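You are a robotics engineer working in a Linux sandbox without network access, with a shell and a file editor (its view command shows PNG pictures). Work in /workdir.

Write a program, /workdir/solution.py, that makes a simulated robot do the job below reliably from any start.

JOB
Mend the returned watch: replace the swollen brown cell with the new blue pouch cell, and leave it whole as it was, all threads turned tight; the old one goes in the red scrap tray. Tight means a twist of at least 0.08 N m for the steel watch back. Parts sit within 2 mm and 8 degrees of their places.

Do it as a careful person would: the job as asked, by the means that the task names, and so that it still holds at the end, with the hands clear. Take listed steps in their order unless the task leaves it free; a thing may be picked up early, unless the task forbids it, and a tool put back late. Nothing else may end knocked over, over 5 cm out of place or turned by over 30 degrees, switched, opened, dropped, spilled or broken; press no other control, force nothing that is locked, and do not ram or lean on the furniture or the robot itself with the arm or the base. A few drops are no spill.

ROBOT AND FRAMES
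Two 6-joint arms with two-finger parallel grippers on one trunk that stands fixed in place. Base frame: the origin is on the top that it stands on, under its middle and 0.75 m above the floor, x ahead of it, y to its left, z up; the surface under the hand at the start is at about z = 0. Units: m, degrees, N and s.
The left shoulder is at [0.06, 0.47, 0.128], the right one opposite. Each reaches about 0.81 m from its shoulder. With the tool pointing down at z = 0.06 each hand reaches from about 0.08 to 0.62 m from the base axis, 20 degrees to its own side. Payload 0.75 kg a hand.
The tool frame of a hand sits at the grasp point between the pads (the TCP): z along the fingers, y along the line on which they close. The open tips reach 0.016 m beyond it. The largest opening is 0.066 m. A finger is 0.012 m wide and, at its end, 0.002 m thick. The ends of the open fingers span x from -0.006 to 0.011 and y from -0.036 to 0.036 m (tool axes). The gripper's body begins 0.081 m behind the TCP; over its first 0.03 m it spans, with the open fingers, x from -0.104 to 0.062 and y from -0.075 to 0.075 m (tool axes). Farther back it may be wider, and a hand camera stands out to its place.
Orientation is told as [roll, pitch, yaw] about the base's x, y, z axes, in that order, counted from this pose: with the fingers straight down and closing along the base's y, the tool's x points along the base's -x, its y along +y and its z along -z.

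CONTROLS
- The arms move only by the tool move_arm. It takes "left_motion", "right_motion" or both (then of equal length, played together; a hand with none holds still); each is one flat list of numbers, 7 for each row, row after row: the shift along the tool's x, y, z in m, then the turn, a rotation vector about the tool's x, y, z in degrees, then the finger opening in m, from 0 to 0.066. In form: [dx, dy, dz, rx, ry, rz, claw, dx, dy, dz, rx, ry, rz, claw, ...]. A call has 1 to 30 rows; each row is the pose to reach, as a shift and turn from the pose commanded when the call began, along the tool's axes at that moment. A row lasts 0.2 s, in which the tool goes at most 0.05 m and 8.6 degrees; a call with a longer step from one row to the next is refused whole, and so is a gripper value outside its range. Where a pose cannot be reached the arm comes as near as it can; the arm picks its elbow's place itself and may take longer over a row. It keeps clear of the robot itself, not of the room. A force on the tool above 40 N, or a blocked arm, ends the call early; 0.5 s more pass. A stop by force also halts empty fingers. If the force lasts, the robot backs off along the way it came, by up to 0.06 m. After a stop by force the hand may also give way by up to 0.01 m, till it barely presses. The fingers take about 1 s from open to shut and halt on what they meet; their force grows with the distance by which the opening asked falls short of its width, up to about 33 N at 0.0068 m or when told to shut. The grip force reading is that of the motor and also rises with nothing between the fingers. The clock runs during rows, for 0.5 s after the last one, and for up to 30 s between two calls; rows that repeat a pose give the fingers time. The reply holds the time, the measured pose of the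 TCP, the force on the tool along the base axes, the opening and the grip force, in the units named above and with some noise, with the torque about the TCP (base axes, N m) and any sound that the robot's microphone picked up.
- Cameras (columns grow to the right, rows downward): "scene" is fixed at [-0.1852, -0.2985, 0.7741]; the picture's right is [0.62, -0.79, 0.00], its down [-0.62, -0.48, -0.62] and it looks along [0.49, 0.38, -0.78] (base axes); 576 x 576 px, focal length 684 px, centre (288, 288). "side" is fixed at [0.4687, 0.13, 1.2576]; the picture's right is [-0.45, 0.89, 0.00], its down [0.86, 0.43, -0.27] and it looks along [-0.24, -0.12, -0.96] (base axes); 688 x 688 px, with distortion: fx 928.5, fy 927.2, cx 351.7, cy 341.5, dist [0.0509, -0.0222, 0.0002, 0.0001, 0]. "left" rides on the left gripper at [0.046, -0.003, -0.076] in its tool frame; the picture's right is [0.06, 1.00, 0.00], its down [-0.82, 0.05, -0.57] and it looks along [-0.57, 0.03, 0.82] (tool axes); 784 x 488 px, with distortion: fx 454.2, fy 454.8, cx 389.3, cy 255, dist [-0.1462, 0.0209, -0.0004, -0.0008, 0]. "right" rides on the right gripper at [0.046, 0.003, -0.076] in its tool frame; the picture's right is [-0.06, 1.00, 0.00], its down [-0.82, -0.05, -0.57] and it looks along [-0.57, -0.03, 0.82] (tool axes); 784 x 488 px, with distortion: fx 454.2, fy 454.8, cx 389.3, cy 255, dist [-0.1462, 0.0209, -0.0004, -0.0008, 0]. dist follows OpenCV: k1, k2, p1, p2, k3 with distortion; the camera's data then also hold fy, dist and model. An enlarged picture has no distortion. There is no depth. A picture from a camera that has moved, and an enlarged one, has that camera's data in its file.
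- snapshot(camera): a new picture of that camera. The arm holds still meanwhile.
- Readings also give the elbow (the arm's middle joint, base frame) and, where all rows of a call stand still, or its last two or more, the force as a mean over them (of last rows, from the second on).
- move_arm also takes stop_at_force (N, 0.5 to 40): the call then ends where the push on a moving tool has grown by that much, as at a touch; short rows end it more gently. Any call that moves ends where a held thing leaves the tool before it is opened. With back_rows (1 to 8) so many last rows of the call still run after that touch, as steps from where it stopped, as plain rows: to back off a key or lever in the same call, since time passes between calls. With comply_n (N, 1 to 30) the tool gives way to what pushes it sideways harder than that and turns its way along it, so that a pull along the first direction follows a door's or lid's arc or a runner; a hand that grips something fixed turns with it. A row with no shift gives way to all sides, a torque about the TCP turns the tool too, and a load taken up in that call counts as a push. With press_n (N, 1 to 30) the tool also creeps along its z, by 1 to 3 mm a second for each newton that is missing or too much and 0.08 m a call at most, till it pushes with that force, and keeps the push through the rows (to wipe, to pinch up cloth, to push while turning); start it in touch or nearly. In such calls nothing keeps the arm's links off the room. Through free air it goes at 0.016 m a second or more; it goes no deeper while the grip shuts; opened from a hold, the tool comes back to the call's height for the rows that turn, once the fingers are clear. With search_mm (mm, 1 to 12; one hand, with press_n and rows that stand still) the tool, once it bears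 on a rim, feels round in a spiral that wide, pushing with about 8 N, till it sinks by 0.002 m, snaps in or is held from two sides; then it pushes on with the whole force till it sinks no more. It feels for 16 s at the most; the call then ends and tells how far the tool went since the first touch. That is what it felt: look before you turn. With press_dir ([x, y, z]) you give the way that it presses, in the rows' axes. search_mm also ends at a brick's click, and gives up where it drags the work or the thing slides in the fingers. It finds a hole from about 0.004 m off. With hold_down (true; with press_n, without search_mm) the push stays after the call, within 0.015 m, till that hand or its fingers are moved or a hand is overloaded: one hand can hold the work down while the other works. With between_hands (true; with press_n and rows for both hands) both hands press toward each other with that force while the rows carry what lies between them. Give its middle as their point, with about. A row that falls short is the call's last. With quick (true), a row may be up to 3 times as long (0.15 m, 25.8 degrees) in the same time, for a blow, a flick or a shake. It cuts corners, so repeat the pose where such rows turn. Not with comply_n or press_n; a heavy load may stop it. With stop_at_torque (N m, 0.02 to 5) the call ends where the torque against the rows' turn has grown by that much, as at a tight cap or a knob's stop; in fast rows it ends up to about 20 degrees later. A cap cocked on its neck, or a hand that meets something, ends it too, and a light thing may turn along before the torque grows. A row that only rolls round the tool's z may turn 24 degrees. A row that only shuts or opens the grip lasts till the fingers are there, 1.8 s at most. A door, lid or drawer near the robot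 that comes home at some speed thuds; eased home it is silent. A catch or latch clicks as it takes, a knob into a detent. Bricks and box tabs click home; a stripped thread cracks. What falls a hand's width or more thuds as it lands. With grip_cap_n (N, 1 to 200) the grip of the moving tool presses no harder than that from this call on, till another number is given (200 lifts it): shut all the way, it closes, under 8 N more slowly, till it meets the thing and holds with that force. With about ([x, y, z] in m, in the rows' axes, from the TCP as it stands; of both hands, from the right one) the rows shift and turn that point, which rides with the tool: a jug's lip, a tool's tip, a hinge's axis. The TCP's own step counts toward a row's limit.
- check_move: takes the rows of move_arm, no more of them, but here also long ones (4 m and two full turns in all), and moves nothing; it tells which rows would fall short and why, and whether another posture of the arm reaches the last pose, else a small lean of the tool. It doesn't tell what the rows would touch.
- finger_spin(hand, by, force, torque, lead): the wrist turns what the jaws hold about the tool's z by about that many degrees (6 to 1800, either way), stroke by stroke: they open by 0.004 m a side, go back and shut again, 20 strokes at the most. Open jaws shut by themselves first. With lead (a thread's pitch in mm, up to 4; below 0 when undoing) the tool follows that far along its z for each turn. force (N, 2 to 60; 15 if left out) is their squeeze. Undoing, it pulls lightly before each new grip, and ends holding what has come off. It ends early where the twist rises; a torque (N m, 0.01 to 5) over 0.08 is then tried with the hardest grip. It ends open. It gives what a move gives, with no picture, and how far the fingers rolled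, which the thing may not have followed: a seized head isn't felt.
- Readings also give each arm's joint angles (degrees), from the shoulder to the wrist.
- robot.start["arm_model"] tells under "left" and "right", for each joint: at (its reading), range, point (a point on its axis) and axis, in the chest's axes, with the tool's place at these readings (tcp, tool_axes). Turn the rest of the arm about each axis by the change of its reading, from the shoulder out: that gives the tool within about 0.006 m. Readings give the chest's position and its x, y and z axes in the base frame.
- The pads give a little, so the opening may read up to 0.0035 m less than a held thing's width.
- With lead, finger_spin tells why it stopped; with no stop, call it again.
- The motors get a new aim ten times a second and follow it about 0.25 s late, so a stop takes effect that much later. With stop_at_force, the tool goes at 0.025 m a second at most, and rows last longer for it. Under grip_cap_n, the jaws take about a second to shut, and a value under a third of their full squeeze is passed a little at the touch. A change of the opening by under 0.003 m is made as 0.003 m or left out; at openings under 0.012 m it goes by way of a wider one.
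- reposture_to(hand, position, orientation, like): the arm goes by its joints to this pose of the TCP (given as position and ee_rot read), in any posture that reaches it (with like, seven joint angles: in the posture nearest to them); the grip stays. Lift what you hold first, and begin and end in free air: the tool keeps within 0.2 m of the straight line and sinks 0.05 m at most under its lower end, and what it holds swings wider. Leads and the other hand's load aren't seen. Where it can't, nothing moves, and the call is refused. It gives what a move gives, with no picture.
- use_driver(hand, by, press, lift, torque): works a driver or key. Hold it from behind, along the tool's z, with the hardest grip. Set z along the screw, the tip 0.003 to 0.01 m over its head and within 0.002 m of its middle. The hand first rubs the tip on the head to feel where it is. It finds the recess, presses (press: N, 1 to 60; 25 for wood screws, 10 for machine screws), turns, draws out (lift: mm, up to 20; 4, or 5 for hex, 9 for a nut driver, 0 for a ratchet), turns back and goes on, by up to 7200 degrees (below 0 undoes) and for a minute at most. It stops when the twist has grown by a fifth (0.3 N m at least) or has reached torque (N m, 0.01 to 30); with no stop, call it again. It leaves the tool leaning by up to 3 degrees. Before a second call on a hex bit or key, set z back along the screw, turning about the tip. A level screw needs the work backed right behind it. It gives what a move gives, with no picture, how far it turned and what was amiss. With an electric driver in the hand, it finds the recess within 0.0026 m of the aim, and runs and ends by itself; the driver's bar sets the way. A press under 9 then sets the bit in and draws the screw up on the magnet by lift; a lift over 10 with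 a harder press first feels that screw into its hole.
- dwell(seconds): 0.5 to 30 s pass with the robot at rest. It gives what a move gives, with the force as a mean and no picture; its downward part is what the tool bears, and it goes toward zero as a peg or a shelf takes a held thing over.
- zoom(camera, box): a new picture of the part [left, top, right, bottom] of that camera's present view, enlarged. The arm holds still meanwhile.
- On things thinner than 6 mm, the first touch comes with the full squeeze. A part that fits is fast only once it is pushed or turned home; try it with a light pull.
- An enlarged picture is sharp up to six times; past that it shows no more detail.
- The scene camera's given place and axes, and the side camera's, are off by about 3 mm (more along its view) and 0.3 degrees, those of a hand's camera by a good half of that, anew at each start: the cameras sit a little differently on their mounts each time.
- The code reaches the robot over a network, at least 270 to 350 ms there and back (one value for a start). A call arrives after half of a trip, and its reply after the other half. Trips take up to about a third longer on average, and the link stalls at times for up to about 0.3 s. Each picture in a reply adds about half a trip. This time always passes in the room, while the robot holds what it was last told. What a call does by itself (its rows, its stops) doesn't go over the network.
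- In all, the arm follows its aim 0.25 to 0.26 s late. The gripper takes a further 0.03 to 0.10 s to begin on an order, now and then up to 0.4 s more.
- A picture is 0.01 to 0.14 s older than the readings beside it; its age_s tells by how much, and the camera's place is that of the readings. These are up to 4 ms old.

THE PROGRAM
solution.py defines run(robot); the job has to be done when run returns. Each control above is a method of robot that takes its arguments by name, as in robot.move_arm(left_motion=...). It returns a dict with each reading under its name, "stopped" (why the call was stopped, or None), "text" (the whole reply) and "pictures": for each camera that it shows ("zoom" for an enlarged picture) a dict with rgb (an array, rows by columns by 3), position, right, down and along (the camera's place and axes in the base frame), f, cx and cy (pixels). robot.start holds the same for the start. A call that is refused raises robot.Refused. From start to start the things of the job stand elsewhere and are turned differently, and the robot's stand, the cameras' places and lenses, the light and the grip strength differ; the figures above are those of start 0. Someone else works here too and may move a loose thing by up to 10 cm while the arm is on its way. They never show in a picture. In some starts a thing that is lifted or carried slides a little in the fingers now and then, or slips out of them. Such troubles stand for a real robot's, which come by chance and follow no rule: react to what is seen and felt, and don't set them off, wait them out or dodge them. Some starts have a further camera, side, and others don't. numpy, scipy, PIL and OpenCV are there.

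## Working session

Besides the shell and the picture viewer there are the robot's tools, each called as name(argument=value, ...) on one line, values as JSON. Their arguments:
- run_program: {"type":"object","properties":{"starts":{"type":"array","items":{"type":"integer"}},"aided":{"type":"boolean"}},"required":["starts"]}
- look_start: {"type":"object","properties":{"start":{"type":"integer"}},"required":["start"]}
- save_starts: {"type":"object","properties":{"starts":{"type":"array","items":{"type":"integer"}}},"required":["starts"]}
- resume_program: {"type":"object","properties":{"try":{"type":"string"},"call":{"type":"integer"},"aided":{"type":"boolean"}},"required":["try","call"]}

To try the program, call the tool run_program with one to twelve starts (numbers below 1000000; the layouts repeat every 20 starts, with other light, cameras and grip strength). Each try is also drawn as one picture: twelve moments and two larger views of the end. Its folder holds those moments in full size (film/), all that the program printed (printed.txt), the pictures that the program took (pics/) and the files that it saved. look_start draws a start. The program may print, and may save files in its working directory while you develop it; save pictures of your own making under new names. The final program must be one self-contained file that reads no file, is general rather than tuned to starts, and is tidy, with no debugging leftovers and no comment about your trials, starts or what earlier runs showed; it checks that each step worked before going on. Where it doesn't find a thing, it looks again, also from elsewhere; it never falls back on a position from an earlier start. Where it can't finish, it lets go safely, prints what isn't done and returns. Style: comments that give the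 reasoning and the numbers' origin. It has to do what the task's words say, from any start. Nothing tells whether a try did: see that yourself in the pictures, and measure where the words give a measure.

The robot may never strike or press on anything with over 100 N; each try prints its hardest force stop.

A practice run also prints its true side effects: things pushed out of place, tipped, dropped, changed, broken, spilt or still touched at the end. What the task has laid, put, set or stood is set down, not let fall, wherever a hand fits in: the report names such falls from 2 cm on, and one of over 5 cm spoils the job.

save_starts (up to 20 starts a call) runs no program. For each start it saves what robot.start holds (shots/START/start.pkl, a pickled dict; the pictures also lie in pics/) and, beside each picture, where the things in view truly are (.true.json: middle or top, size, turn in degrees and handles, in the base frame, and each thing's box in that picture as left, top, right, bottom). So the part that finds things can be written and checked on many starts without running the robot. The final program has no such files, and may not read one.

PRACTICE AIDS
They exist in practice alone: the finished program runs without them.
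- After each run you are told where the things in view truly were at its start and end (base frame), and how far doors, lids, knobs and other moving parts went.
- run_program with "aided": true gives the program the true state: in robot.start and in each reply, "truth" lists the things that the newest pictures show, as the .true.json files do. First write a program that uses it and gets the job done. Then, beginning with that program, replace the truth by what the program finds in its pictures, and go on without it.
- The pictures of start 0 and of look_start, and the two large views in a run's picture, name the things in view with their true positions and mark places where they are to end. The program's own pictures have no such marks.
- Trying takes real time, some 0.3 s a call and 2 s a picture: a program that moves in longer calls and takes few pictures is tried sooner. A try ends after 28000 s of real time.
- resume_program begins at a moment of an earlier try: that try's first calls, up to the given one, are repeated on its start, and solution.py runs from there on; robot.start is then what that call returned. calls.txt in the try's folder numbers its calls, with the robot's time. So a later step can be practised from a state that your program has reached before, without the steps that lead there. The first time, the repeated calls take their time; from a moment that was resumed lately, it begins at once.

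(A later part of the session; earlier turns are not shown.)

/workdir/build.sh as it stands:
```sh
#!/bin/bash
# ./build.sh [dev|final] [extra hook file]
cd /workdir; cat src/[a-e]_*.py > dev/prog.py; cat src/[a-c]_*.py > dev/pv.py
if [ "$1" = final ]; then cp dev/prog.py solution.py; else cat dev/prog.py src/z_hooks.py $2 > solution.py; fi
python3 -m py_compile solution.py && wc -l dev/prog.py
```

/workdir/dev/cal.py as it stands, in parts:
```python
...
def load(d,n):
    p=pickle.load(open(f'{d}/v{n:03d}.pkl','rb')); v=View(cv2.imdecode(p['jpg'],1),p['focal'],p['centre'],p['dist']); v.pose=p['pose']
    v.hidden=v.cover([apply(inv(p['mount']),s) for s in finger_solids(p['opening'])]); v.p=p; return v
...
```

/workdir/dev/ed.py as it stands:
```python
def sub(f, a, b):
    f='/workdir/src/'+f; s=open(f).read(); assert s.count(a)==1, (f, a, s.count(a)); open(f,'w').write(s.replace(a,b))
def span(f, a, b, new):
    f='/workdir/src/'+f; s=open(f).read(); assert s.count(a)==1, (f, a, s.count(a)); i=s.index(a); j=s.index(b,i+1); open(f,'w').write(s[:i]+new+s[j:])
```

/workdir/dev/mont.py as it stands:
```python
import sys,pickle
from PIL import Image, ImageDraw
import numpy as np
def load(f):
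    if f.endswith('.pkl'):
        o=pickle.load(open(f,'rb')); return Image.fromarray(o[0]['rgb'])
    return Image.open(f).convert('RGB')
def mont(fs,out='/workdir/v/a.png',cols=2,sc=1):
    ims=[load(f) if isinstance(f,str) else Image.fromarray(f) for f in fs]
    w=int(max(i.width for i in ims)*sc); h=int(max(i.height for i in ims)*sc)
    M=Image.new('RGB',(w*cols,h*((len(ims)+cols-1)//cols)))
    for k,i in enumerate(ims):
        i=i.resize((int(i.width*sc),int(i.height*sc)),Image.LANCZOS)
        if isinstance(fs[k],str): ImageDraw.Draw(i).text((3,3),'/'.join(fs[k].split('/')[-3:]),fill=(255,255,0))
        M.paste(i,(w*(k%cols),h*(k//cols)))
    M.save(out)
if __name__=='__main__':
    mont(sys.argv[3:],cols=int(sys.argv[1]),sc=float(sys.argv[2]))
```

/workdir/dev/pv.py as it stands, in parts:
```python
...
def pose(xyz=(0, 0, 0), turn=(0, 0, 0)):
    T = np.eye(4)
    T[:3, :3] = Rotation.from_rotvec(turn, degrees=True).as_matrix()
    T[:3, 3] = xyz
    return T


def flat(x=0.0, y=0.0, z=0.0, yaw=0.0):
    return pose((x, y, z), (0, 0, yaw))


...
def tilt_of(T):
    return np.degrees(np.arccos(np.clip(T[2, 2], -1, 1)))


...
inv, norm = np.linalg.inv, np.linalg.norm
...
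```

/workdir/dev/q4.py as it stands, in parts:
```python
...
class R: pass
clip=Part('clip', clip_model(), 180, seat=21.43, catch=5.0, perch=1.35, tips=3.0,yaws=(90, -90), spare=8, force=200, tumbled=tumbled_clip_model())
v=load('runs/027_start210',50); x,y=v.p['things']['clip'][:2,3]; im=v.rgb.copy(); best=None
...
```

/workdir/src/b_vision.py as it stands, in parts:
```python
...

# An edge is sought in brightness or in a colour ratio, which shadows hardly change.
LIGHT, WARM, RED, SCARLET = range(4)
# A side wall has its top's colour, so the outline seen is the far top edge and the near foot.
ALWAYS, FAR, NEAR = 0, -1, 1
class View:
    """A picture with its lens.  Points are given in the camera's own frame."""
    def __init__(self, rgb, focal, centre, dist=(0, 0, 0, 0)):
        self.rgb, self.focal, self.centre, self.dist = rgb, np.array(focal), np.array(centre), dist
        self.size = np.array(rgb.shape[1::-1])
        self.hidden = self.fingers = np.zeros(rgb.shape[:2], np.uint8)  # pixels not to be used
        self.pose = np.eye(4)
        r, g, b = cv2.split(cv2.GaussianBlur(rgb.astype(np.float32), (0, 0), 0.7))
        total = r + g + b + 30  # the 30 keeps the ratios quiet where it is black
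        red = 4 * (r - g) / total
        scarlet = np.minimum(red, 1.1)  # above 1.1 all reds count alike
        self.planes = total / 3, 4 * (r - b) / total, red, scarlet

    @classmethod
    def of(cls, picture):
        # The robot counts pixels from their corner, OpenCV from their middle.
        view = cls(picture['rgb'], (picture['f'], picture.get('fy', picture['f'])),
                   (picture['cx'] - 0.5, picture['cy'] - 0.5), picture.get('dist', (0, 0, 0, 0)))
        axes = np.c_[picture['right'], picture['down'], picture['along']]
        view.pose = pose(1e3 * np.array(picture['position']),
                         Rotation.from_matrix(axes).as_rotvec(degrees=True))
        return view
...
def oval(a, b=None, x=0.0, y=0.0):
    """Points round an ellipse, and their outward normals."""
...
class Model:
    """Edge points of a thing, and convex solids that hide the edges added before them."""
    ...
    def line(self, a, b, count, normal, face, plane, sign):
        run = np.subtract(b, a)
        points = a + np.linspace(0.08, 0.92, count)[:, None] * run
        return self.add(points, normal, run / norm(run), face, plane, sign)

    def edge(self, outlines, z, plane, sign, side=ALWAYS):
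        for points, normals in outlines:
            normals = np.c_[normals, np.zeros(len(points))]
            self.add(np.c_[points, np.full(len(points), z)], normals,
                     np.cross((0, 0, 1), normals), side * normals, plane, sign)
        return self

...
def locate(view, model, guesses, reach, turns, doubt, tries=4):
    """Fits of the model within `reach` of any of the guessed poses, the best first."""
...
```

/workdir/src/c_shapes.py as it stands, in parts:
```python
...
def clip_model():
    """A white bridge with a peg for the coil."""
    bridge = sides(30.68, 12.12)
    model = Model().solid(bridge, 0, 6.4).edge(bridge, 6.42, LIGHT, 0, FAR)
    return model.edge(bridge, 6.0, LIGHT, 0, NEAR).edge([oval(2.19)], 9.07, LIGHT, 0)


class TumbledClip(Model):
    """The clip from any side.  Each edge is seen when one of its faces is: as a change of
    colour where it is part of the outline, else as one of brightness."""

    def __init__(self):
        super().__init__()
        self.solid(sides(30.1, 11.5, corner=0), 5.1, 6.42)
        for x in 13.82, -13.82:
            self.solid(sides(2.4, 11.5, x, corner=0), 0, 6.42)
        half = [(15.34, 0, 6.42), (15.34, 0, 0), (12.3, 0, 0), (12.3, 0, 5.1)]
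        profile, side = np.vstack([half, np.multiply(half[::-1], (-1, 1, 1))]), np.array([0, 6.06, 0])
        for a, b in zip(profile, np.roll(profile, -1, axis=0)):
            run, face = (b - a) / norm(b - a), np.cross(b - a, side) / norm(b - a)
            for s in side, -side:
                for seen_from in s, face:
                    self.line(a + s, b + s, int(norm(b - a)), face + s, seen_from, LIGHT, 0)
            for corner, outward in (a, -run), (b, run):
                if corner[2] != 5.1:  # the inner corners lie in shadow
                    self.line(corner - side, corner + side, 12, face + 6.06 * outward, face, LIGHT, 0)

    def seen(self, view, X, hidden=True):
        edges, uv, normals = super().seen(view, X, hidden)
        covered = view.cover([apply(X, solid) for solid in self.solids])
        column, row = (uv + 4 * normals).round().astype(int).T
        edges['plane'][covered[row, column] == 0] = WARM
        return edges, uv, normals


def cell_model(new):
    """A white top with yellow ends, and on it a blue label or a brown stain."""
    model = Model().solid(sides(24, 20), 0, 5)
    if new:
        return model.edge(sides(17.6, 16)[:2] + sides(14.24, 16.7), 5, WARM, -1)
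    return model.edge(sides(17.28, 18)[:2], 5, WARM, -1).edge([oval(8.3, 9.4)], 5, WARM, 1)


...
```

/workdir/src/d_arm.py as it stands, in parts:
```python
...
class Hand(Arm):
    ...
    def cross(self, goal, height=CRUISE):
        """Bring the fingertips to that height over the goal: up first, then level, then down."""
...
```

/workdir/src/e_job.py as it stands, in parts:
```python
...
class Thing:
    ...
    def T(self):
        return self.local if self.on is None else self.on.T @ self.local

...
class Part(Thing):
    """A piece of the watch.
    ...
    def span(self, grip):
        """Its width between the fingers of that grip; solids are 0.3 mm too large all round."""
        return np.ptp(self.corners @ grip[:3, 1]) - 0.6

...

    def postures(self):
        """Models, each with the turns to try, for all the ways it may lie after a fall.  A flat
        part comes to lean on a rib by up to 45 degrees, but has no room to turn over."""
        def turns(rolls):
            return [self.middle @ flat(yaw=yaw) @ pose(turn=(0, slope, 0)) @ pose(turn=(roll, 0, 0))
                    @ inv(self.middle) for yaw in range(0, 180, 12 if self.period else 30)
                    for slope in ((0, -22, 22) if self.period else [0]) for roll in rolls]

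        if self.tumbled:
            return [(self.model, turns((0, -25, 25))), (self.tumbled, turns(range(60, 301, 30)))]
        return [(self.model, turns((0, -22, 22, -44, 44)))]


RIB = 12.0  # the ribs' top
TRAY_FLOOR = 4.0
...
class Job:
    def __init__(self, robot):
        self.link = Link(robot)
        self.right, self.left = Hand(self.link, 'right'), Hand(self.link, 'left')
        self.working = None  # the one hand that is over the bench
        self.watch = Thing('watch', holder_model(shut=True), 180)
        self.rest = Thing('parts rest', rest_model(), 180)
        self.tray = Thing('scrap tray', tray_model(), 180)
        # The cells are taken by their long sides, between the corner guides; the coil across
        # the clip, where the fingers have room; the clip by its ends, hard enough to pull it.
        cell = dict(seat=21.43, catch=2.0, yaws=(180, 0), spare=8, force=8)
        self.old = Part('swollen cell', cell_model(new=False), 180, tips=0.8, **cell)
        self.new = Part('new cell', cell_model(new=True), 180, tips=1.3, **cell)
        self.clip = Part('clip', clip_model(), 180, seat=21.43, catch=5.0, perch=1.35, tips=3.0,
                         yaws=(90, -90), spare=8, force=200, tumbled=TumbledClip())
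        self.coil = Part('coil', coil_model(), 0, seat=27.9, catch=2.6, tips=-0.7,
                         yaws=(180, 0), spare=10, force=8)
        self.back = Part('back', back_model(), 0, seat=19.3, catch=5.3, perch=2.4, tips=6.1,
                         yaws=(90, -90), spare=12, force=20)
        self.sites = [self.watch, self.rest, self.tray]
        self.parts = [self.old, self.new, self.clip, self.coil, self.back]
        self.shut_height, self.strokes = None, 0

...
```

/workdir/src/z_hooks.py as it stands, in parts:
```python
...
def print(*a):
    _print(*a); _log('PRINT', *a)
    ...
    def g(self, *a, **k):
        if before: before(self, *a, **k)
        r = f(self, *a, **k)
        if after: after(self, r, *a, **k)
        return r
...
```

run_program(starts=[500,502,503,507,509,511,512,516])

```text
start 500: the program crashed; ended at 334 s after 185 calls; force stops 0; side effects: none; picture: runs/030_start500/film.png
truly, at the start (base frame, m): blue pouch cell middle [0.186, -0.149, 0.015], turned -93.0 degrees; round watch case middle [0.32, -0.07, 0.019], turned -90.0 degrees; steel watch back middle [0.32, -0.07, 0.026], turned -90.0 degrees; red scrap tray top [0.3, 0.159, 0.004], turned -117.0 degrees; red scrap tray middle [0.3, 0.159, 0.013], turned -117.0 degrees; repair leaflet middle [0.523, -0.026, 0.133], turned -96.0 degrees; small blue parts rest middle [0.205, -0.206, 0.006], turned -93.0 degrees
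truly, at the end (base frame, m): 
take out the clip: the clip has left the fingers
Traceback (most recent call last):
  File "solution.py", line 1577, in run
    try: _JOB.mend()
         ~~~~~~~~~^^
  File "solution.py", line 1490, in mend
    steps[0][1]()
    ~~~~~~~~~~~^^
  File "solution.py", line 1475, in <lambda>
    ('take out the clip', lambda: self.lay_aside(self.clip)),
                                  ~~~~~~~~~~~~~~^^^^^^^^^^^
  File "solution.py", line 1260, in lay_aside
    self.bring(part, self.rest, [flat(x, y, z, yaw + turn) for turn in (0, 180)])
    ~~~~~~~~~~^^^^^^^^^^^^^^^^^^^^^^^^^^^^^^^^^^^^^^^^^^^^^^^^^^^^^^^^^^^^^^^^^^^
  File "solution.py", line 1241, in bring
    self.recover(part)
    ~~~~~~~~~~~~^^^^^^
  File "solution.py", line 1344, in recover
    self.shift(part)
    ~~~~~~~~~~^^^^^^
  File "solution.py", line 1529, in g
    r = f(self, *a, **k)
  File "solution.py", line 1317, in shift
    for grip, hand in itertools.product(self.loose_grips(part, -28 if lined_up else 0), (self.right, self.left)):
                                        ~~~~~~~~~~~~~~~~^^^^^^^^^^^^^^^^^^^^^^^^^^^^^^
  File "solution.py", line 1287, in loose_grips
    ranked += [(merit, grip)] * (abs(slope) < 36)
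              ~~~~~~~~~~~~~~~~^~~~~~~~~~~~~~~~~~~
TypeError: can't multiply sequence by non-int of type 'numpy.bool'

start 502: the simulator could not run this start; take another

start 503: the program crashed; ended at 323 s after 179 calls; force stops 0; side effects: none; picture: runs/030_start503/film.png
truly, at the start (base frame, m): blue pouch cell middle [0.129, -0.184, 0.015], turned -88.0 degrees; round watch case middle [0.22, -0.07, 0.019], turned -90.0 degrees; steel watch back middle [0.22, -0.07, 0.026], turned -90.0 degrees; red scrap tray top [0.118, 0.124, 0.004], turned -94.0 degrees; repair leaflet middle [0.41, -0.163, 0.133], turned -89.0 degrees; red scrap tray middle [0.118, 0.124, 0.013], turned -94.0 degrees; small blue parts rest middle [0.153, -0.24, 0.006], turned -88.0 degrees
truly, at the end (base frame, m): blue pouch cell middle [0.129, -0.184, 0.015], turned -88.0 degrees; copper charging coil middle [0.172, -0.188, 0.013], turned -88.0 degrees; round watch case middle [0.22, -0.07, 0.019], turned -90.0 degrees; white cell clip middle [0.205, -0.2, 0.005], turned -68.0 degrees; steel watch back middle [0.153, -0.239, 0.019], turned 154.0 degrees; swollen brown cell middle [0.22, -0.07, 0.024], turned -90.0 degrees; red scrap tray top [0.118, 0.124, 0.004], turned -94.0 degrees; small blue parts rest middle [0.153, -0.239, 0.006], turned -88.0 degrees; repair leaflet middle [0.41, -0.163, 0.133], turned -89.0 degrees; red scrap tray middle [0.118, 0.124, 0.013], turned -94.0 degrees
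take out the clip: the clip has left the fingers
Traceback (most recent call last):
  File "solution.py", line 1577, in run
    try: _JOB.mend()
         ~~~~~~~~~^^
  File "solution.py", line 1490, in mend
    steps[0][1]()
    ~~~~~~~~~~~^^
  File "solution.py", line 1475, in <lambda>
    ('take out the clip', lambda: self.lay_aside(self.clip)),
                                  ~~~~~~~~~~~~~~^^^^^^^^^^^
  File "solution.py", line 1260, in lay_aside
    self.bring(part, self.rest, [flat(x, y, z, yaw + turn) for turn in (0, 180)])
    ~~~~~~~~~~^^^^^^^^^^^^^^^^^^^^^^^^^^^^^^^^^^^^^^^^^^^^^^^^^^^^^^^^^^^^^^^^^^^
  File "solution.py", line 1241, in bring
    self.recover(part)
    ~~~~~~~~~~~~^^^^^^
  File "solution.py", line 1344, in recover
    self.shift(part)
    ~~~~~~~~~~^^^^^^
  File "solution.py", line 1529, in g
    r = f(self, *a, **k)
  File "solution.py", line 1317, in shift
    for grip, hand in itertools.product(self.loose_grips(part, -28 if lined_up else 0), (self.right, self.left)):
                                        ~~~~~~~~~~~~~~~~^^^^^^^^^^^^^^^^^^^^^^^^^^^^^^
  File "solution.py", line 1287, in loose_grips
    ranked += [(merit, grip)] * (abs(slope) < 36)
              ~~~~~~~~~~~~~~~~^~~~~~~~~~~~~~~~~~~
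TypeError: can't multiply sequence by non-int of type 'numpy.bool'

start 507: the program ran to its end; ended at 359 s after 189 calls; force stops 0; side effects: none; picture: runs/030_start507/film.png
truly, at the start (base frame, m): blue pouch cell middle [0.001, -0.201, 0.015], turned -76.0 degrees; round watch case middle [0.12, -0.07, 0.019], turned -90.0 degrees; steel watch back middle [0.12, -0.07, 0.026], turned -90.0 degrees; red scrap tray top [0.12, 0.128, 0.004], turned -72.0 degrees; repair leaflet middle [0.374, -0.084, 0.133], turned -94.0 degrees; red scrap tray middle [0.12, 0.128, 0.013], turned -72.0 degrees; small blue parts rest middle [0.036, -0.25, 0.006], turned -76.0 degrees
truly, at the end (base frame, m): 
take out the clip: the clip has left the fingers
Giving up: there is no bare place on the bench.  Not done: take out the clip.

start 509: the program crashed; ended at 335 s after 187 calls; force stops 0; side effects: none; picture: runs/030_start509/film.png
truly, at the start (base frame, m): blue pouch cell middle [0.13, -0.117, 0.015], turned -100.0 degrees; round watch case middle [0.12, 0.03, 0.019], turned -90.0 degrees; steel watch back middle [0.12, 0.03, 0.026], turned -90.0 degrees; red scrap tray top [0.012, 0.196, 0.004], turned -61.0 degrees; repair leaflet middle [0.362, -0.003, 0.133], turned -77.0 degrees; small blue parts rest middle [0.143, -0.176, 0.006], turned -100.0 degrees; red scrap tray middle [0.012, 0.196, 0.013], turned -61.0 degrees
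truly, at the end (base frame, m): blue pouch cell middle [0.13, -0.117, 0.015], turned -100.0 degrees; copper charging coil middle [0.173, -0.13, 0.013], turned -100.0 degrees; round watch case middle [0.12, 0.03, 0.019], turned -90.0 degrees; white cell clip middle [0.145, -0.175, 0.03], turned -21.0 degrees; steel watch back middle [0.142, -0.175, 0.019], turned 137.0 degrees; swollen brown cell middle [0.12, 0.03, 0.024], turned -90.0 degrees; red scrap tray top [0.012, 0.196, 0.004], turned -61.0 degrees; small blue parts rest middle [0.143, -0.176, 0.006], turned -100.0 degrees; repair leaflet middle [0.362, -0.003, 0.133], turned -77.0 degrees; red scrap tray middle [0.012, 0.196, 0.013], turned -61.0 degrees
take out the clip: the clip has left the fingers
Traceback (most recent call last):
  File "solution.py", line 1577, in run
    try: _JOB.mend()
         ~~~~~~~~~^^
  File "solution.py", line 1490, in mend
    steps[0][1]()
    ~~~~~~~~~~~^^
  File "solution.py", line 1475, in <lambda>
    ('take out the clip', lambda: self.lay_aside(self.clip)),
                                  ~~~~~~~~~~~~~~^^^^^^^^^^^
  File "solution.py", line 1260, in lay_aside
    self.bring(part, self.rest, [flat(x, y, z, yaw + turn) for turn in (0, 180)])
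    ~~~~~~~~~~^^^^^^^^^^^^^^^^^^^^^^^^^^^^^^^^^^^^^^^^^^^^^^^^^^^^^^^^^^^^^^^^^^^
  File "solution.py", line 1241, in bring
    self.recover(part)
    ~~~~~~~~~~~~^^^^^^
  File "solution.py", line 1344, in recover
    self.shift(part)
    ~~~~~~~~~~^^^^^^
  File "solution.py", line 1529, in g
    r = f(self, *a, **k)
  File "solution.py", line 1317, in shift
    for grip, hand in itertools.product(self.loose_grips(part, -28 if lined_up else 0), (self.right, self.left)):
                                        ~~~~~~~~~~~~~~~~^^^^^^^^^^^^^^^^^^^^^^^^^^^^^^
  File "solution.py", line 1287, in loose_grips
    ranked += [(merit, grip)] * (abs(slope) < 36)
              ~~~~~~~~~~~~~~~~^~~~~~~~~~~~~~~~~~~
TypeError: can't multiply sequence by non-int of type 'numpy.bool'

start 511: the program crashed; ended at 335 s after 180 calls; force stops 0; side effects: none; picture: runs/030_start511/film.png
truly, at the start (base frame, m): blue pouch cell middle [0.087, -0.097, 0.015], turned -97.0 degrees; round watch case middle [0.22, -0.07, 0.019], turned -90.0 degrees; steel watch back middle [0.22, -0.07, 0.026], turned -90.0 degrees; red scrap tray top [0.131, 0.067, 0.004], turned -78.0 degrees; repair leaflet middle [0.429, -0.082, 0.133], turned -95.0 degrees; red scrap tray middle [0.131, 0.067, 0.013], turned -78.0 degrees; small blue parts rest middle [0.102, -0.155, 0.006], turned -97.0 degrees
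truly, at the end (base frame, m): blue pouch cell middle [0.087, -0.097, 0.015], turned -97.0 degrees; copper charging coil middle [0.13, -0.109, 0.013], turned -97.0 degrees; round watch case middle [0.22, -0.07, 0.019], turned -90.0 degrees; white cell clip middle [0.137, -0.186, 0.009], turned 1.0 degrees; steel watch back middle [0.101, -0.155, 0.019], turned 147.0 degrees; red scrap tray top [0.131, 0.067, 0.004], turned -78.0 degrees; small blue parts rest middle [0.102, -0.155, 0.006], turned -97.0 degrees; red scrap tray middle [0.131, 0.067, 0.013], turned -78.0 degrees; repair leaflet middle [0.429, -0.082, 0.133], turned -95.0 degrees
take out the clip: the clip has left the fingers
Traceback (most recent call last):
  File "solution.py", line 1577, in run
    try: _JOB.mend()
         ~~~~~~~~~^^
  File "solution.py", line 1490, in mend
    steps[0][1]()
    ~~~~~~~~~~~^^
  File "solution.py", line 1475, in <lambda>
    ('take out the clip', lambda: self.lay_aside(self.clip)),
                                  ~~~~~~~~~~~~~~^^^^^^^^^^^
  File "solution.py", line 1260, in lay_aside
    self.bring(part, self.rest, [flat(x, y, z, yaw + turn) for turn in (0, 180)])
    ~~~~~~~~~~^^^^^^^^^^^^^^^^^^^^^^^^^^^^^^^^^^^^^^^^^^^^^^^^^^^^^^^^^^^^^^^^^^^
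  File "solution.py", line 1241, in bring
    self.recover(part)
    ~~~~~~~~~~~~^^^^^^
  File "solution.py", line 1344, in recover
    self.shift(part)
    ~~~~~~~~~~^^^^^^
  File "solution.py", line 1529, in g
    r = f(self, *a, **k)
  File "solution.py", line 1317, in shift
    for grip, hand in itertools.product(self.loose_grips(part, -28 if lined_up else 0), (self.right, self.left)):
                                        ~~~~~~~~~~~~~~~~^^^^^^^^^^^^^^^^^^^^^^^^^^^^^^
  File "solution.py", line 1287, in loose_grips
    ranked += [(merit, grip)] * (abs(slope) < 36)
              ~~~~~~~~~~~~~~~~^~~~~~~~~~~~~~~~~~~
TypeError: can't multiply sequence by non-int of type 'numpy.bool'

start 512: the program crashed; ended at 357 s after 190 calls; force stops 0; side effects: none; picture: runs/030_start512/film.png
truly, at the start (base frame, m): blue pouch cell middle [0.042, -0.208, 0.015], turned -79.0 degrees; round watch case middle [0.12, -0.02, 0.019], turned -90.0 degrees; steel watch back middle [0.12, -0.02, 0.026], turned -90.0 degrees; red scrap tray top [0.101, 0.179, 0.004], turned -122.0 degrees; repair leaflet middle [0.369, -0.017, 0.133], turned -103.0 degrees; red scrap tray middle [0.101, 0.179, 0.013], turned -122.0 degrees; small blue parts rest middle [0.074, -0.259, 0.006], turned -79.0 degrees
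truly, at the end (base frame, m): blue pouch cell middle [0.042, -0.208, 0.015], turned -79.0 degrees; copper charging coil middle [0.086, -0.205, 0.013], turned -79.0 degrees; round watch case middle [0.12, -0.02, 0.019], turned -90.0 degrees; white cell clip middle [0.111, -0.191, 0.007], turned -31.0 degrees; steel watch back middle [0.076, -0.258, 0.019], turned 160.0 degrees; swollen brown cell middle [0.12, -0.02, 0.024], turned -90.0 degrees; red scrap tray top [0.101, 0.179, 0.004], turned -122.0 degrees; small blue parts rest middle [0.074, -0.259, 0.006], turned -79.0 degrees; repair leaflet middle [0.369, -0.017, 0.133], turned -103.0 degrees; red scrap tray middle [0.101, 0.179, 0.013], turned -122.0 degrees
take out the clip: the clip has left the fingers
Traceback (most recent call last):
  File "solution.py", line 1577, in run
    try: _JOB.mend()
         ~~~~~~~~~^^
  File "solution.py", line 1490, in mend
    steps[0][1]()
    ~~~~~~~~~~~^^
  File "solution.py", line 1475, in <lambda>
    ('take out the clip', lambda: self.lay_aside(self.clip)),
                                  ~~~~~~~~~~~~~~^^^^^^^^^^^
  File "solution.py", line 1260, in lay_aside
    self.bring(part, self.rest, [flat(x, y, z, yaw + turn) for turn in (0, 180)])
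    ~~~~~~~~~~^^^^^^^^^^^^^^^^^^^^^^^^^^^^^^^^^^^^^^^^^^^^^^^^^^^^^^^^^^^^^^^^^^^
  File "solution.py", line 1241, in bring
    self.recover(part)
    ~~~~~~~~~~~~^^^^^^
  File "solution.py", line 1344, in recover
    self.shift(part)
    ~~~~~~~~~~^^^^^^
  File "solution.py", line 1529, in g
    r = f(self, *a, **k)
  File "solution.py", line 1317, in shift
    for grip, hand in itertools.product(self.loose_grips(part, -28 if lined_up else 0), (self.right, self.left)):
                                        ~~~~~~~~~~~~~~~~^^^^^^^^^^^^^^^^^^^^^^^^^^^^^^
  File "solution.py", line 1287, in loose_grips
    ranked += [(merit, grip)] * (abs(slope) < 36)
              ~~~~~~~~~~~~~~~~^~~~~~~~~~~~~~~~~~~
TypeError: can't multiply sequence by non-int of type 'numpy.bool'

start 516: the program crashed; ended at 352 s after 196 calls; force stops 0; side effects: none; picture: runs/030_start516/film.png
truly, at the start (base frame, m): blue pouch cell middle [0.156, -0.131, 0.015], turned -125.0 degrees; round watch case middle [0.17, 0.03, 0.019], turned -90.0 degrees; steel watch back middle [0.17, 0.03, 0.026], turned -90.0 degrees; red scrap tray top [0.074, 0.167, 0.004], turned -114.0 degrees; repair leaflet middle [0.425, -0.051, 0.133], turned -94.0 degrees; small blue parts rest middle [0.143, -0.19, 0.006], turned -125.0 degrees; red scrap tray middle [0.074, 0.167, 0.013], turned -114.0 degrees
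truly, at the end (base frame, m): blue pouch cell middle [0.156, -0.131, 0.015], turned -125.0 degrees; copper charging coil middle [0.188, -0.161, 0.013], turned -125.0 degrees; round watch case middle [0.17, 0.03, 0.019], turned -90.0 degrees; white cell clip middle [0.105, -0.187, 0.016], turned -34.0 degrees; steel watch back middle [0.142, -0.189, 0.019], turned 113.0 degrees; swollen brown cell middle [0.17, 0.03, 0.024], turned -90.0 degrees; red scrap tray top [0.074, 0.167, 0.004], turned -114.0 degrees; small blue parts rest middle [0.143, -0.19, 0.006], turned -125.0 degrees; repair leaflet middle [0.425, -0.051, 0.133], turned -94.0 degrees; red scrap tray middle [0.074, 0.167, 0.013], turned -114.0 degrees
take out the clip: the clip has left the fingers
Traceback (most recent call last):
  File "solution.py", line 1577, in run
    try: _JOB.mend()
         ~~~~~~~~~^^
  File "solution.py", line 1490, in mend
    steps[0][1]()
    ~~~~~~~~~~~^^
  File "solution.py", line 1475, in <lambda>
    ('take out the clip', lambda: self.lay_aside(self.clip)),
                                  ~~~~~~~~~~~~~~^^^^^^^^^^^
  File "solution.py", line 1260, in lay_aside
    self.bring(part, self.rest, [flat(x, y, z, yaw + turn) for turn in (0, 180)])
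    ~~~~~~~~~~^^^^^^^^^^^^^^^^^^^^^^^^^^^^^^^^^^^^^^^^^^^^^^^^^^^^^^^^^^^^^^^^^^^
  File "solution.py", line 1241, in bring
    self.recover(part)
    ~~~~~~~~~~~~^^^^^^
  File "solution.py", line 1344, in recover
    self.shift(part)
    ~~~~~~~~~~^^^^^^
  File "solution.py", line 1529, in g
    r = f(self, *a, **k)
  File "solution.py", line 1317, in shift
    for grip, hand in itertools.product(self.loose_grips(part, -28 if lined_up else 0), (self.right, self.left)):
                                        ~~~~~~~~~~~~~~~~^^^^^^^^^^^^^^^^^^^^^^^^^^^^^^
  File "solution.py", line 1287, in loose_grips
    ranked += [(merit, grip)] * (abs(slope) < 36)
              ~~~~~~~~~~~~~~~~^~~~~~~~~~~~~~~~~~~
TypeError: can't multiply sequence by non-int of type 'numpy.bool'
```

```bash
cd /workdir; for d in runs/030_start5{00,03,07,09,11,12,16}; do echo == $d; sed -n '/DROP/,$p' $d/log.txt | grep -E "DROP|fit" | awk '/DROP/{print; next} /r8 |r20 /{print}' | cut -c1-150; done; python3 - <<'E'
import glob,sys; sys.path.insert(0,'dev')
from mont import mont
mont([sorted(glob.glob('runs/030_start%d/o*.jpg'%s))[-1] for s in (500,503,507,509,511,512,516)],cols=3,sc=0.6)
E
```

```text
== runs/030_start500
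 306.9 DROP clip [ 237.17 -252.43   41.12] [ 0.05  0.09 -0.46]
 323.9    fit pic30 clip r8 share 0.72 n73 weak 0.00 off [-1.54  0.97 -2.92  3.61  1.95 66.27] next 0.64 0.4s
 323.9    fit pic30 clip r8 share 0.94 n221 weak 0.80 off [   1.13   -0.24    4.17 -149.5   -97.31    0.52] next 0.88 1.1s
== runs/030_start503
 301.6 DROP clip [ 191.66 -209.12   40.1 ] [ -0.29   0.04 -21.62]
 313.1    fit pic30 clip r8 share 0.71 n72 weak 0.00 off [ -1.49  -2.83  -2.3   13.3    2.59 116.89] next 0.68 0.4s
 313.1    fit pic30 clip r8 share 0.92 n229 weak 0.79 off [   0.81    0.64    4.48  -90.19 -145.49    2.11] next 0.86 0.9s
== runs/030_start507
 325.6 DROP clip [  78.09 -247.07   40.22] [ -0.03   0.02 -15.19]
 341.6    fit pic30 clip r8 share 0.72 n73 weak 0.00 off [ -1.25  -1.42  -1.92   0.91   6.19 121.28] next 0.69 0.5s
 341.6    fit pic30 clip r8 share 1.00 n248 weak 1.00 off [   0.63    0.17    4.97  -86.93 -157.49    0.17] next 0.96 1.0s
== runs/030_start509
 312.4 DROP clip [ 150.65 -190.63   40.8 ] [  0.1    0.25 -29.81]
 323.7    fit pic30 clip r8 share 0.76 n62 weak 0.00 off [ 0.72 -1.03 -3.01 -8.89  5.34 75.51] next 0.76 0.4s
 323.7    fit pic30 clip r8 share 0.40 n54 weak 0.00 off [  3.99  -9.43   1.71  -9.89  82.38 137.95] next 0.38 0.9s
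 323.7    fit pic31 clip r8 share 0.73 n55 weak 0.00 off [ -0.16  -1.57   1.81 -10.84  21.89  77.93] next 0.73 0.4s
 323.7    fit pic31 clip r8 share 1.00 n67 weak 1.00 off [   0.95   -4.32    6.4  -139.12 -110.27    3.2 ] next 0.39 1.1s
== runs/030_start511
 309.4 DROP clip [ 137.18 -203.4    40.47] [ -0.01  -0.05 -11.47]
 325.2    fit pic30 clip r8 share 0.76 n78 weak 0.00 off [ 2.58 -0.17 -9.65  0.17  2.17  4.78] next 0.75 0.5s
 325.2    fit pic30 clip r8 share 0.96 n237 weak 0.08 off [   2.8    -0.14    2.68 -179.61   -7.63    2.19] next 0.95 1.2s
== runs/030_start512
 331.9 DROP clip [ 115.29 -188.19   40.45] [ -0.1    0.27 -28.08]
 347.5    fit pic30 clip r8 share 0.82 n84 weak 0.20 off [  0.45  -0.44  -1.55  -1.22   6.75 148.38] next 0.81 0.5s
 347.5    fit pic30 clip r8 share 0.79 n196 weak 0.00 off [  -0.01   -0.59    9.77  -44.29 -163.75  -17.64] next 0.74 1.0s
== runs/030_start516
 325.1 DROP clip [  98.44 -190.6    40.37] [  0.05   0.18 -40.64]
 338.1    fit pic30 clip r8 share 0.80 n82 weak 0.00 off [-5.06  0.53  6.56 16.2   9.86 52.65] next 0.78 0.4s
 338.1    fit pic30 clip r8 share 0.38 n53 weak 0.00 off [ -3.4    5.94   1.51  19.89  66.78 116.03] next 0.37 0.9s
 338.1    fit pic31 clip r8 share 0.68 n69 weak 0.00 off [ -6.33  -0.46  15.37 -26.11   3.89  49.93] next 0.68 0.6s
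 338.1    fit pic31 clip r8 share 0.40 n51 weak 0.00 off [ -5.69   6.47   1.43 -33.57 -71.55 137.84] next 0.36 1.1s
 338.1    fit pic32 clip r8 share 0.69 n70 weak 0.00 off [-11.86   2.63  19.99 -30.46 -14.74  52.23] next 0.68 0.4s
 338.1    fit pic32 clip r8 share 0.72 n122 weak 0.00 off [  6.44  -6.28   6.55 129.57  68.13  27.55] next 0.69 0.9s
```

View /workdir/v/a.png

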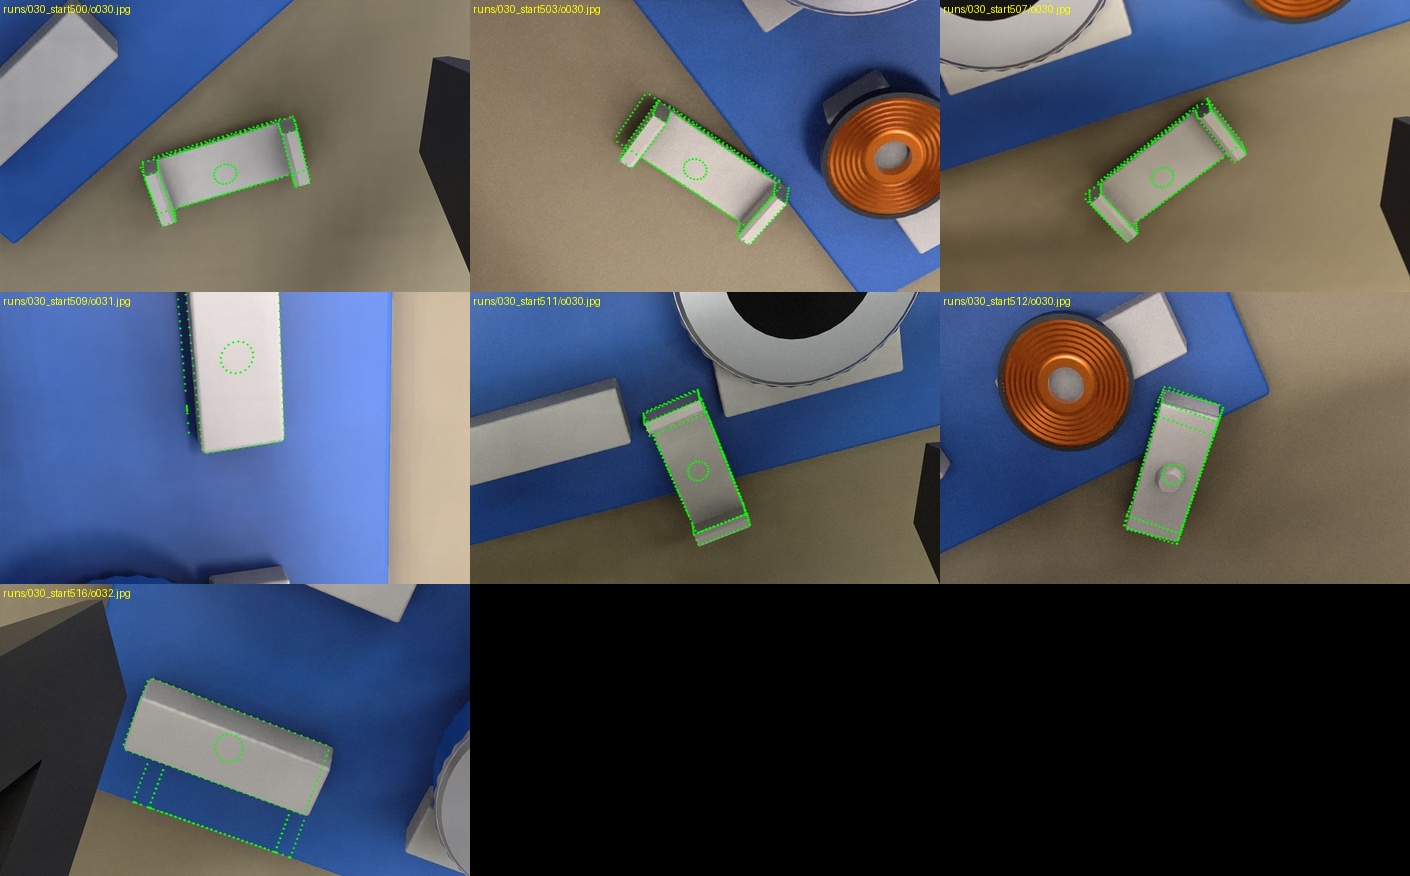

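```bash
cd /workdir; cat > dev/p1.py <<'E'
from ed import *
span('c_shapes.py','class TumbledClip(Model):','def cell_model(new):','''def tumbled_clip_model():
    """The clip from any side: the edges of its faces, each seen when its face is."""
    half = [(15.34, 0, 6.42), (15.34, 0, 0), (12.3, 0, 0), (12.3, 0, 5.1)]
    profile, side = np.vstack([half, np.multiply(half[::-1], (-1, 1, 1))]), np.array([0, 6.06, 0])
    model = Model()
    for a, b in zip(profile, np.roll(profile, -1, axis=0)):
        face = np.cross(b - a, side)
        inner = a[0] == b[0] and abs(a[0]) < 15  # the bridge mostly hides the legs' inner faces
        for s in side, -side:
            for seen_from in [s] if inner else [s, face]:
                model.line(a + s, b + s, int(norm(b - a)), s, seen_from, PALE, 0)
        for corner in a, b:
            if not inner and corner[2] != 5.1:  # nor do the corners under it show
                model.line(corner - side, corner + side, 12, 2 * corner - a - b, face, PALE, 0)
    return model.edge([oval(2.19)], 9.07, PALE, 0, face=(0, 0, 1))


''')
sub('e_job.py','tumbled=TumbledClip()','tumbled=tumbled_clip_model()')
sub('b_vision.py','''    def edge(self, outlines, z, plane, sign, side=ALWAYS):''','''    def edge(self, outlines, z, plane, sign, side=ALWAYS, face=0):''')
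sub('b_vision.py','normals), side * normals, plane, sign)','normals), side * normals + face, plane, sign)')
sub('b_vision.py','''# An edge is sought in brightness or in a colour ratio, which shadows hardly change.
LIGHT, WARM, RED, SCARLET = range(4)''','''# An edge is sought in brightness, in a colour ratio, which shadows hardly change, or in a
# mix of both, which sets a white thing off from the tan bench and its faces from each other.
LIGHT, WARM, RED, SCARLET, PALE = range(5)''')
span('b_vision.py',"        red = 4 * (r - g) / total\n","    @classmethod",'''        warm, red = 4 * (r - b) / total, 4 * (r - g) / total
        scarlet = np.minimum(red, 1.1)  # above 1.1 all reds count alike
        self.planes = total / 3, warm, red, scarlet, np.log(total) - 1.5 * warm

''')
span('e_job.py','    def postures(self):','RIB = 12.0','''    def postures(self):
        """The turns for all the ways it may lie after a fall.  A flat part comes to lean on a
        rib by up to 45 degrees, but has no room to turn over."""
        yaws = range(0, 180, 12 if self.period else 30)
        slopes = (0, -22, 22) if self.period else [0]
        rolls = range(0, 360, 30) if self.tumbled else (0, -22, 22, -44, 44)
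        return [self.middle @ flat(yaw=yaw) @ pose(turn=(0, slope, 0)) @ pose(turn=(roll, 0, 0)) @ inv(self.middle)
                for yaw, slope, roll in itertools.product(yaws, slopes, rolls)]


''')
E
python3 dev/p1.py; ./build.sh; cat > dev/r4.py <<'E'
from cal import *
import time, prog
from multiprocessing import Pool
cv2.setNumThreads(1)
clip=Part('clip', clip_model(), 180, seat=21.43, catch=5.0, perch=1.35, tips=3.0,yaws=(90, -90), spare=8, force=200, tumbled=tumbled_clip_model())
K=float(sys.argv[1]) if len(sys.argv)>1 else 1.5
_i=View.__init__
def init(self,*a,**k):
    _i(self,*a,**k); p=self.planes; self.planes=p[:4]+(np.log(3*p[0])-K*p[1],)
View.__init__=init
def one(a):
    d,n,place,want=a; v=load(d,n); m=clip.tumbled
    fs=locate(v,m,[inv(v.pose)@flat(*place)],10,clip.postures(),(5,5,6,10,10,8),24); f=max(fs,key=lambda f:f.share*(f.count>90)); T=v.pose@f.X
    wrong=max([g.share for g in fs if g.count>90 and abs(tilt_of(v.pose@g.X)-want)>50]+[0])
    out='%s %d want %d got %3.0f  %.2f n%d wrong %.2f %s %s'%(d[-3:],n,want,tilt_of(T),f.share,f.count,wrong,(T@clip.middle)[:3,3].round(),Rotation.from_matrix(T[:3,:3]).as_euler('xyz',degrees=True).round())
    return out,f.share,wrong,abs(tilt_of(T)-want)<50
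def at(d,n,px,z=8):
    v=load(d,n); r=v.pose[:3,:3]@np.r_[(np.array(px)-v.centre)/v.focal,1]; p=v.pose[:3,3]+r*(z-v.pose[2,3])/r[2]; return p[0],p[1],z-3
if __name__=='__main__':
    cases=[]
    for d in 400,407,412,403:
        for m in re.finditer(r'blob pic(\d+) \[\s*(\S+)\s+(\S+)\s*\]',open('runs/029_start%d/log.txt'%d).read()):
            n=int(m.group(1))
            if n<=34: cases.append(('runs/029_start%d'%d,n,(float(m.group(2)),float(m.group(3)),2),0 if n<32 else 90 if d==403 else 180))
    for d,px,w in (400,(370,400),150),(407,(470,300),90),(412,(670,150),0): d='runs/029_start%d'%d; cases.append((d,48,at(d,48,px),w))
    for d,n,px,w in (500,30,(375,285),180),(503,30,(385,290),180),(507,30,(375,290),180),(511,30,(378,300),180),(512,30,(385,295),0),(516,32,(380,270),999),(516,30,(390,250),999),(516,31,(390,250),999),(509,30,(390,250),999):
        d='runs/030_start%d'%d; cases.append((d,n,at(d,n,px),w))
    with Pool(2) as P: res=P.map(one,cases)
    if len(sys.argv)<3:
      for o in res: print(o[0])
    r=np.array([o[1:] for o in res[:-4]]); print(K,'mean share %.3f min %.2f wrong %.3f max %.2f right %d/%d'%(r[:,0].mean(),r[:,0].min(),r[:,1].mean(),r[:,1].max(),r[:,2].sum(),len(r)),[round(o[1],2) for o in res[-4:]])
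E
python3 dev/r4.py 1.5; for k in 0.7 1.0 2.2; do python3 dev/r4.py $k q; done
```

```text
1498 dev/prog.py
400 30 want 0 got   0  0.98 n217 wrong 0.84 [ 132. -208.    3.] [ 0. -0. -1.]
400 31 want 0 got   4  0.99 n184 wrong 0.82 [ 132. -211.    3.] [-4. -0. -1.]
400 33 want 180 got 160  0.88 n167 wrong 0.84 [ 141. -219.    4.] [172. -19.   2.]
400 34 want 180 got 176  0.94 n178 wrong 0.91 [ 140. -223.    5.] [-179.   -4.   -0.]
407 30 want 0 got   1  0.94 n209 wrong 0.83 [ 109. -223.    4.] [-1.  0.  0.]
407 31 want 0 got   6  1.00 n186 wrong 0.88 [ 108. -220.    4.] [ 5. -3. -1.]
407 33 want 180 got 179  0.98 n221 wrong 0.85 [ 104. -240.    6.] [180.  -1.   0.]
407 34 want 180 got 170  0.88 n168 wrong 0.86 [ 104. -239.    8.] [171.  -3.  -0.]
412 30 want 0 got   2  0.96 n213 wrong 0.80 [ 143. -150.    4.] [ 2. -1. -1.]
412 31 want 0 got   6  0.97 n181 wrong 0.87 [ 144. -149.    5.] [ 4.  5. -0.]
412 33 want 180 got 176  0.97 n219 wrong 0.87 [ 153. -163.    8.] [179.  -4.  -2.]
412 34 want 180 got 175  0.91 n172 wrong 0.85 [ 155. -162.    6.] [-175.    0.   -0.]
403 30 want 0 got   1  0.98 n137 wrong 0.89 [  69. -226.    5.] [ 1.  1. -1.]
403 31 want 0 got   1  0.99 n184 wrong 0.78 [  73. -232.   -0.] [ 1.  0. -0.]
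403 33 want 90 got  84  0.75 n140 wrong 0.68 [  73. -249.   -2.] [-83. -19.  10.]
403 34 want 90 got  89  1.00 n130 wrong 0.63 [  69. -252.    3.] [-89.   0.   8.]
400 48 want 150 got 155  0.87 n196 wrong 0.75 [ 218. -245.   10.] [-155.    1.   85.]
407 48 want 90 got  94  0.77 n128 wrong 0.64 [  11. -177.    8.] [ 94. -22.   9.]
412 48 want 0 got   4  0.97 n177 wrong 0.87 [  73. -144.    4.] [ -2.  -4. 110.]
500 30 want 180 got 175  0.89 n170 wrong 0.72 [ 268. -247.    6.] [178.   5.  64.]
503 30 want 180 got 174  0.90 n204 wrong 0.72 [ 202. -187.    7.] [-178.   -6.  116.]
507 30 want 180 got 178  0.94 n213 wrong 0.78 [  89. -230.    6.] [179.   2. 122.]
511 30 want 180 got 179  0.94 n212 wrong 0.89 [ 141. -190.   11.] [179.   0.   4.]
512 30 want 0 got  14  0.93 n207 wrong 0.88 [ 116. -188.    6.] [ -2. -14. 151.]
516 32 want 999 got 121  0.64 n130 wrong 0.64 [ 122. -239.    8.] [-124.   23.   39.]
516 30 want 999 got 156  0.81 n154 wrong 0.81 [  90. -223.    2.] [156.   1.  54.]
516 31 want 999 got 156  0.81 n153 wrong 0.81 [  95. -217.    1.] [156.  -1.  54.]
509 30 want 999 got 163  0.84 n151 wrong 0.84 [ 157. -247.   10.] [168. -12.  79.]
1.5 mean share 0.930 min 0.75 wrong 0.810 max 0.91 right 24/24 [0.64, 0.81, 0.81, 0.84]
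0.7 mean share 0.923 min 0.70 wrong 0.797 max 0.91 right 23/24 [0.66, 0.77, 0.81, 0.84]
1.0 mean share 0.927 min 0.73 wrong 0.799 max 0.91 right 23/24 [0.6, 0.76, 0.8, 0.83]
2.2 mean share 0.938 min 0.78 wrong 0.826 max 0.90 right 24/24 [0.69, 0.79, 0.82, 0.91]
```

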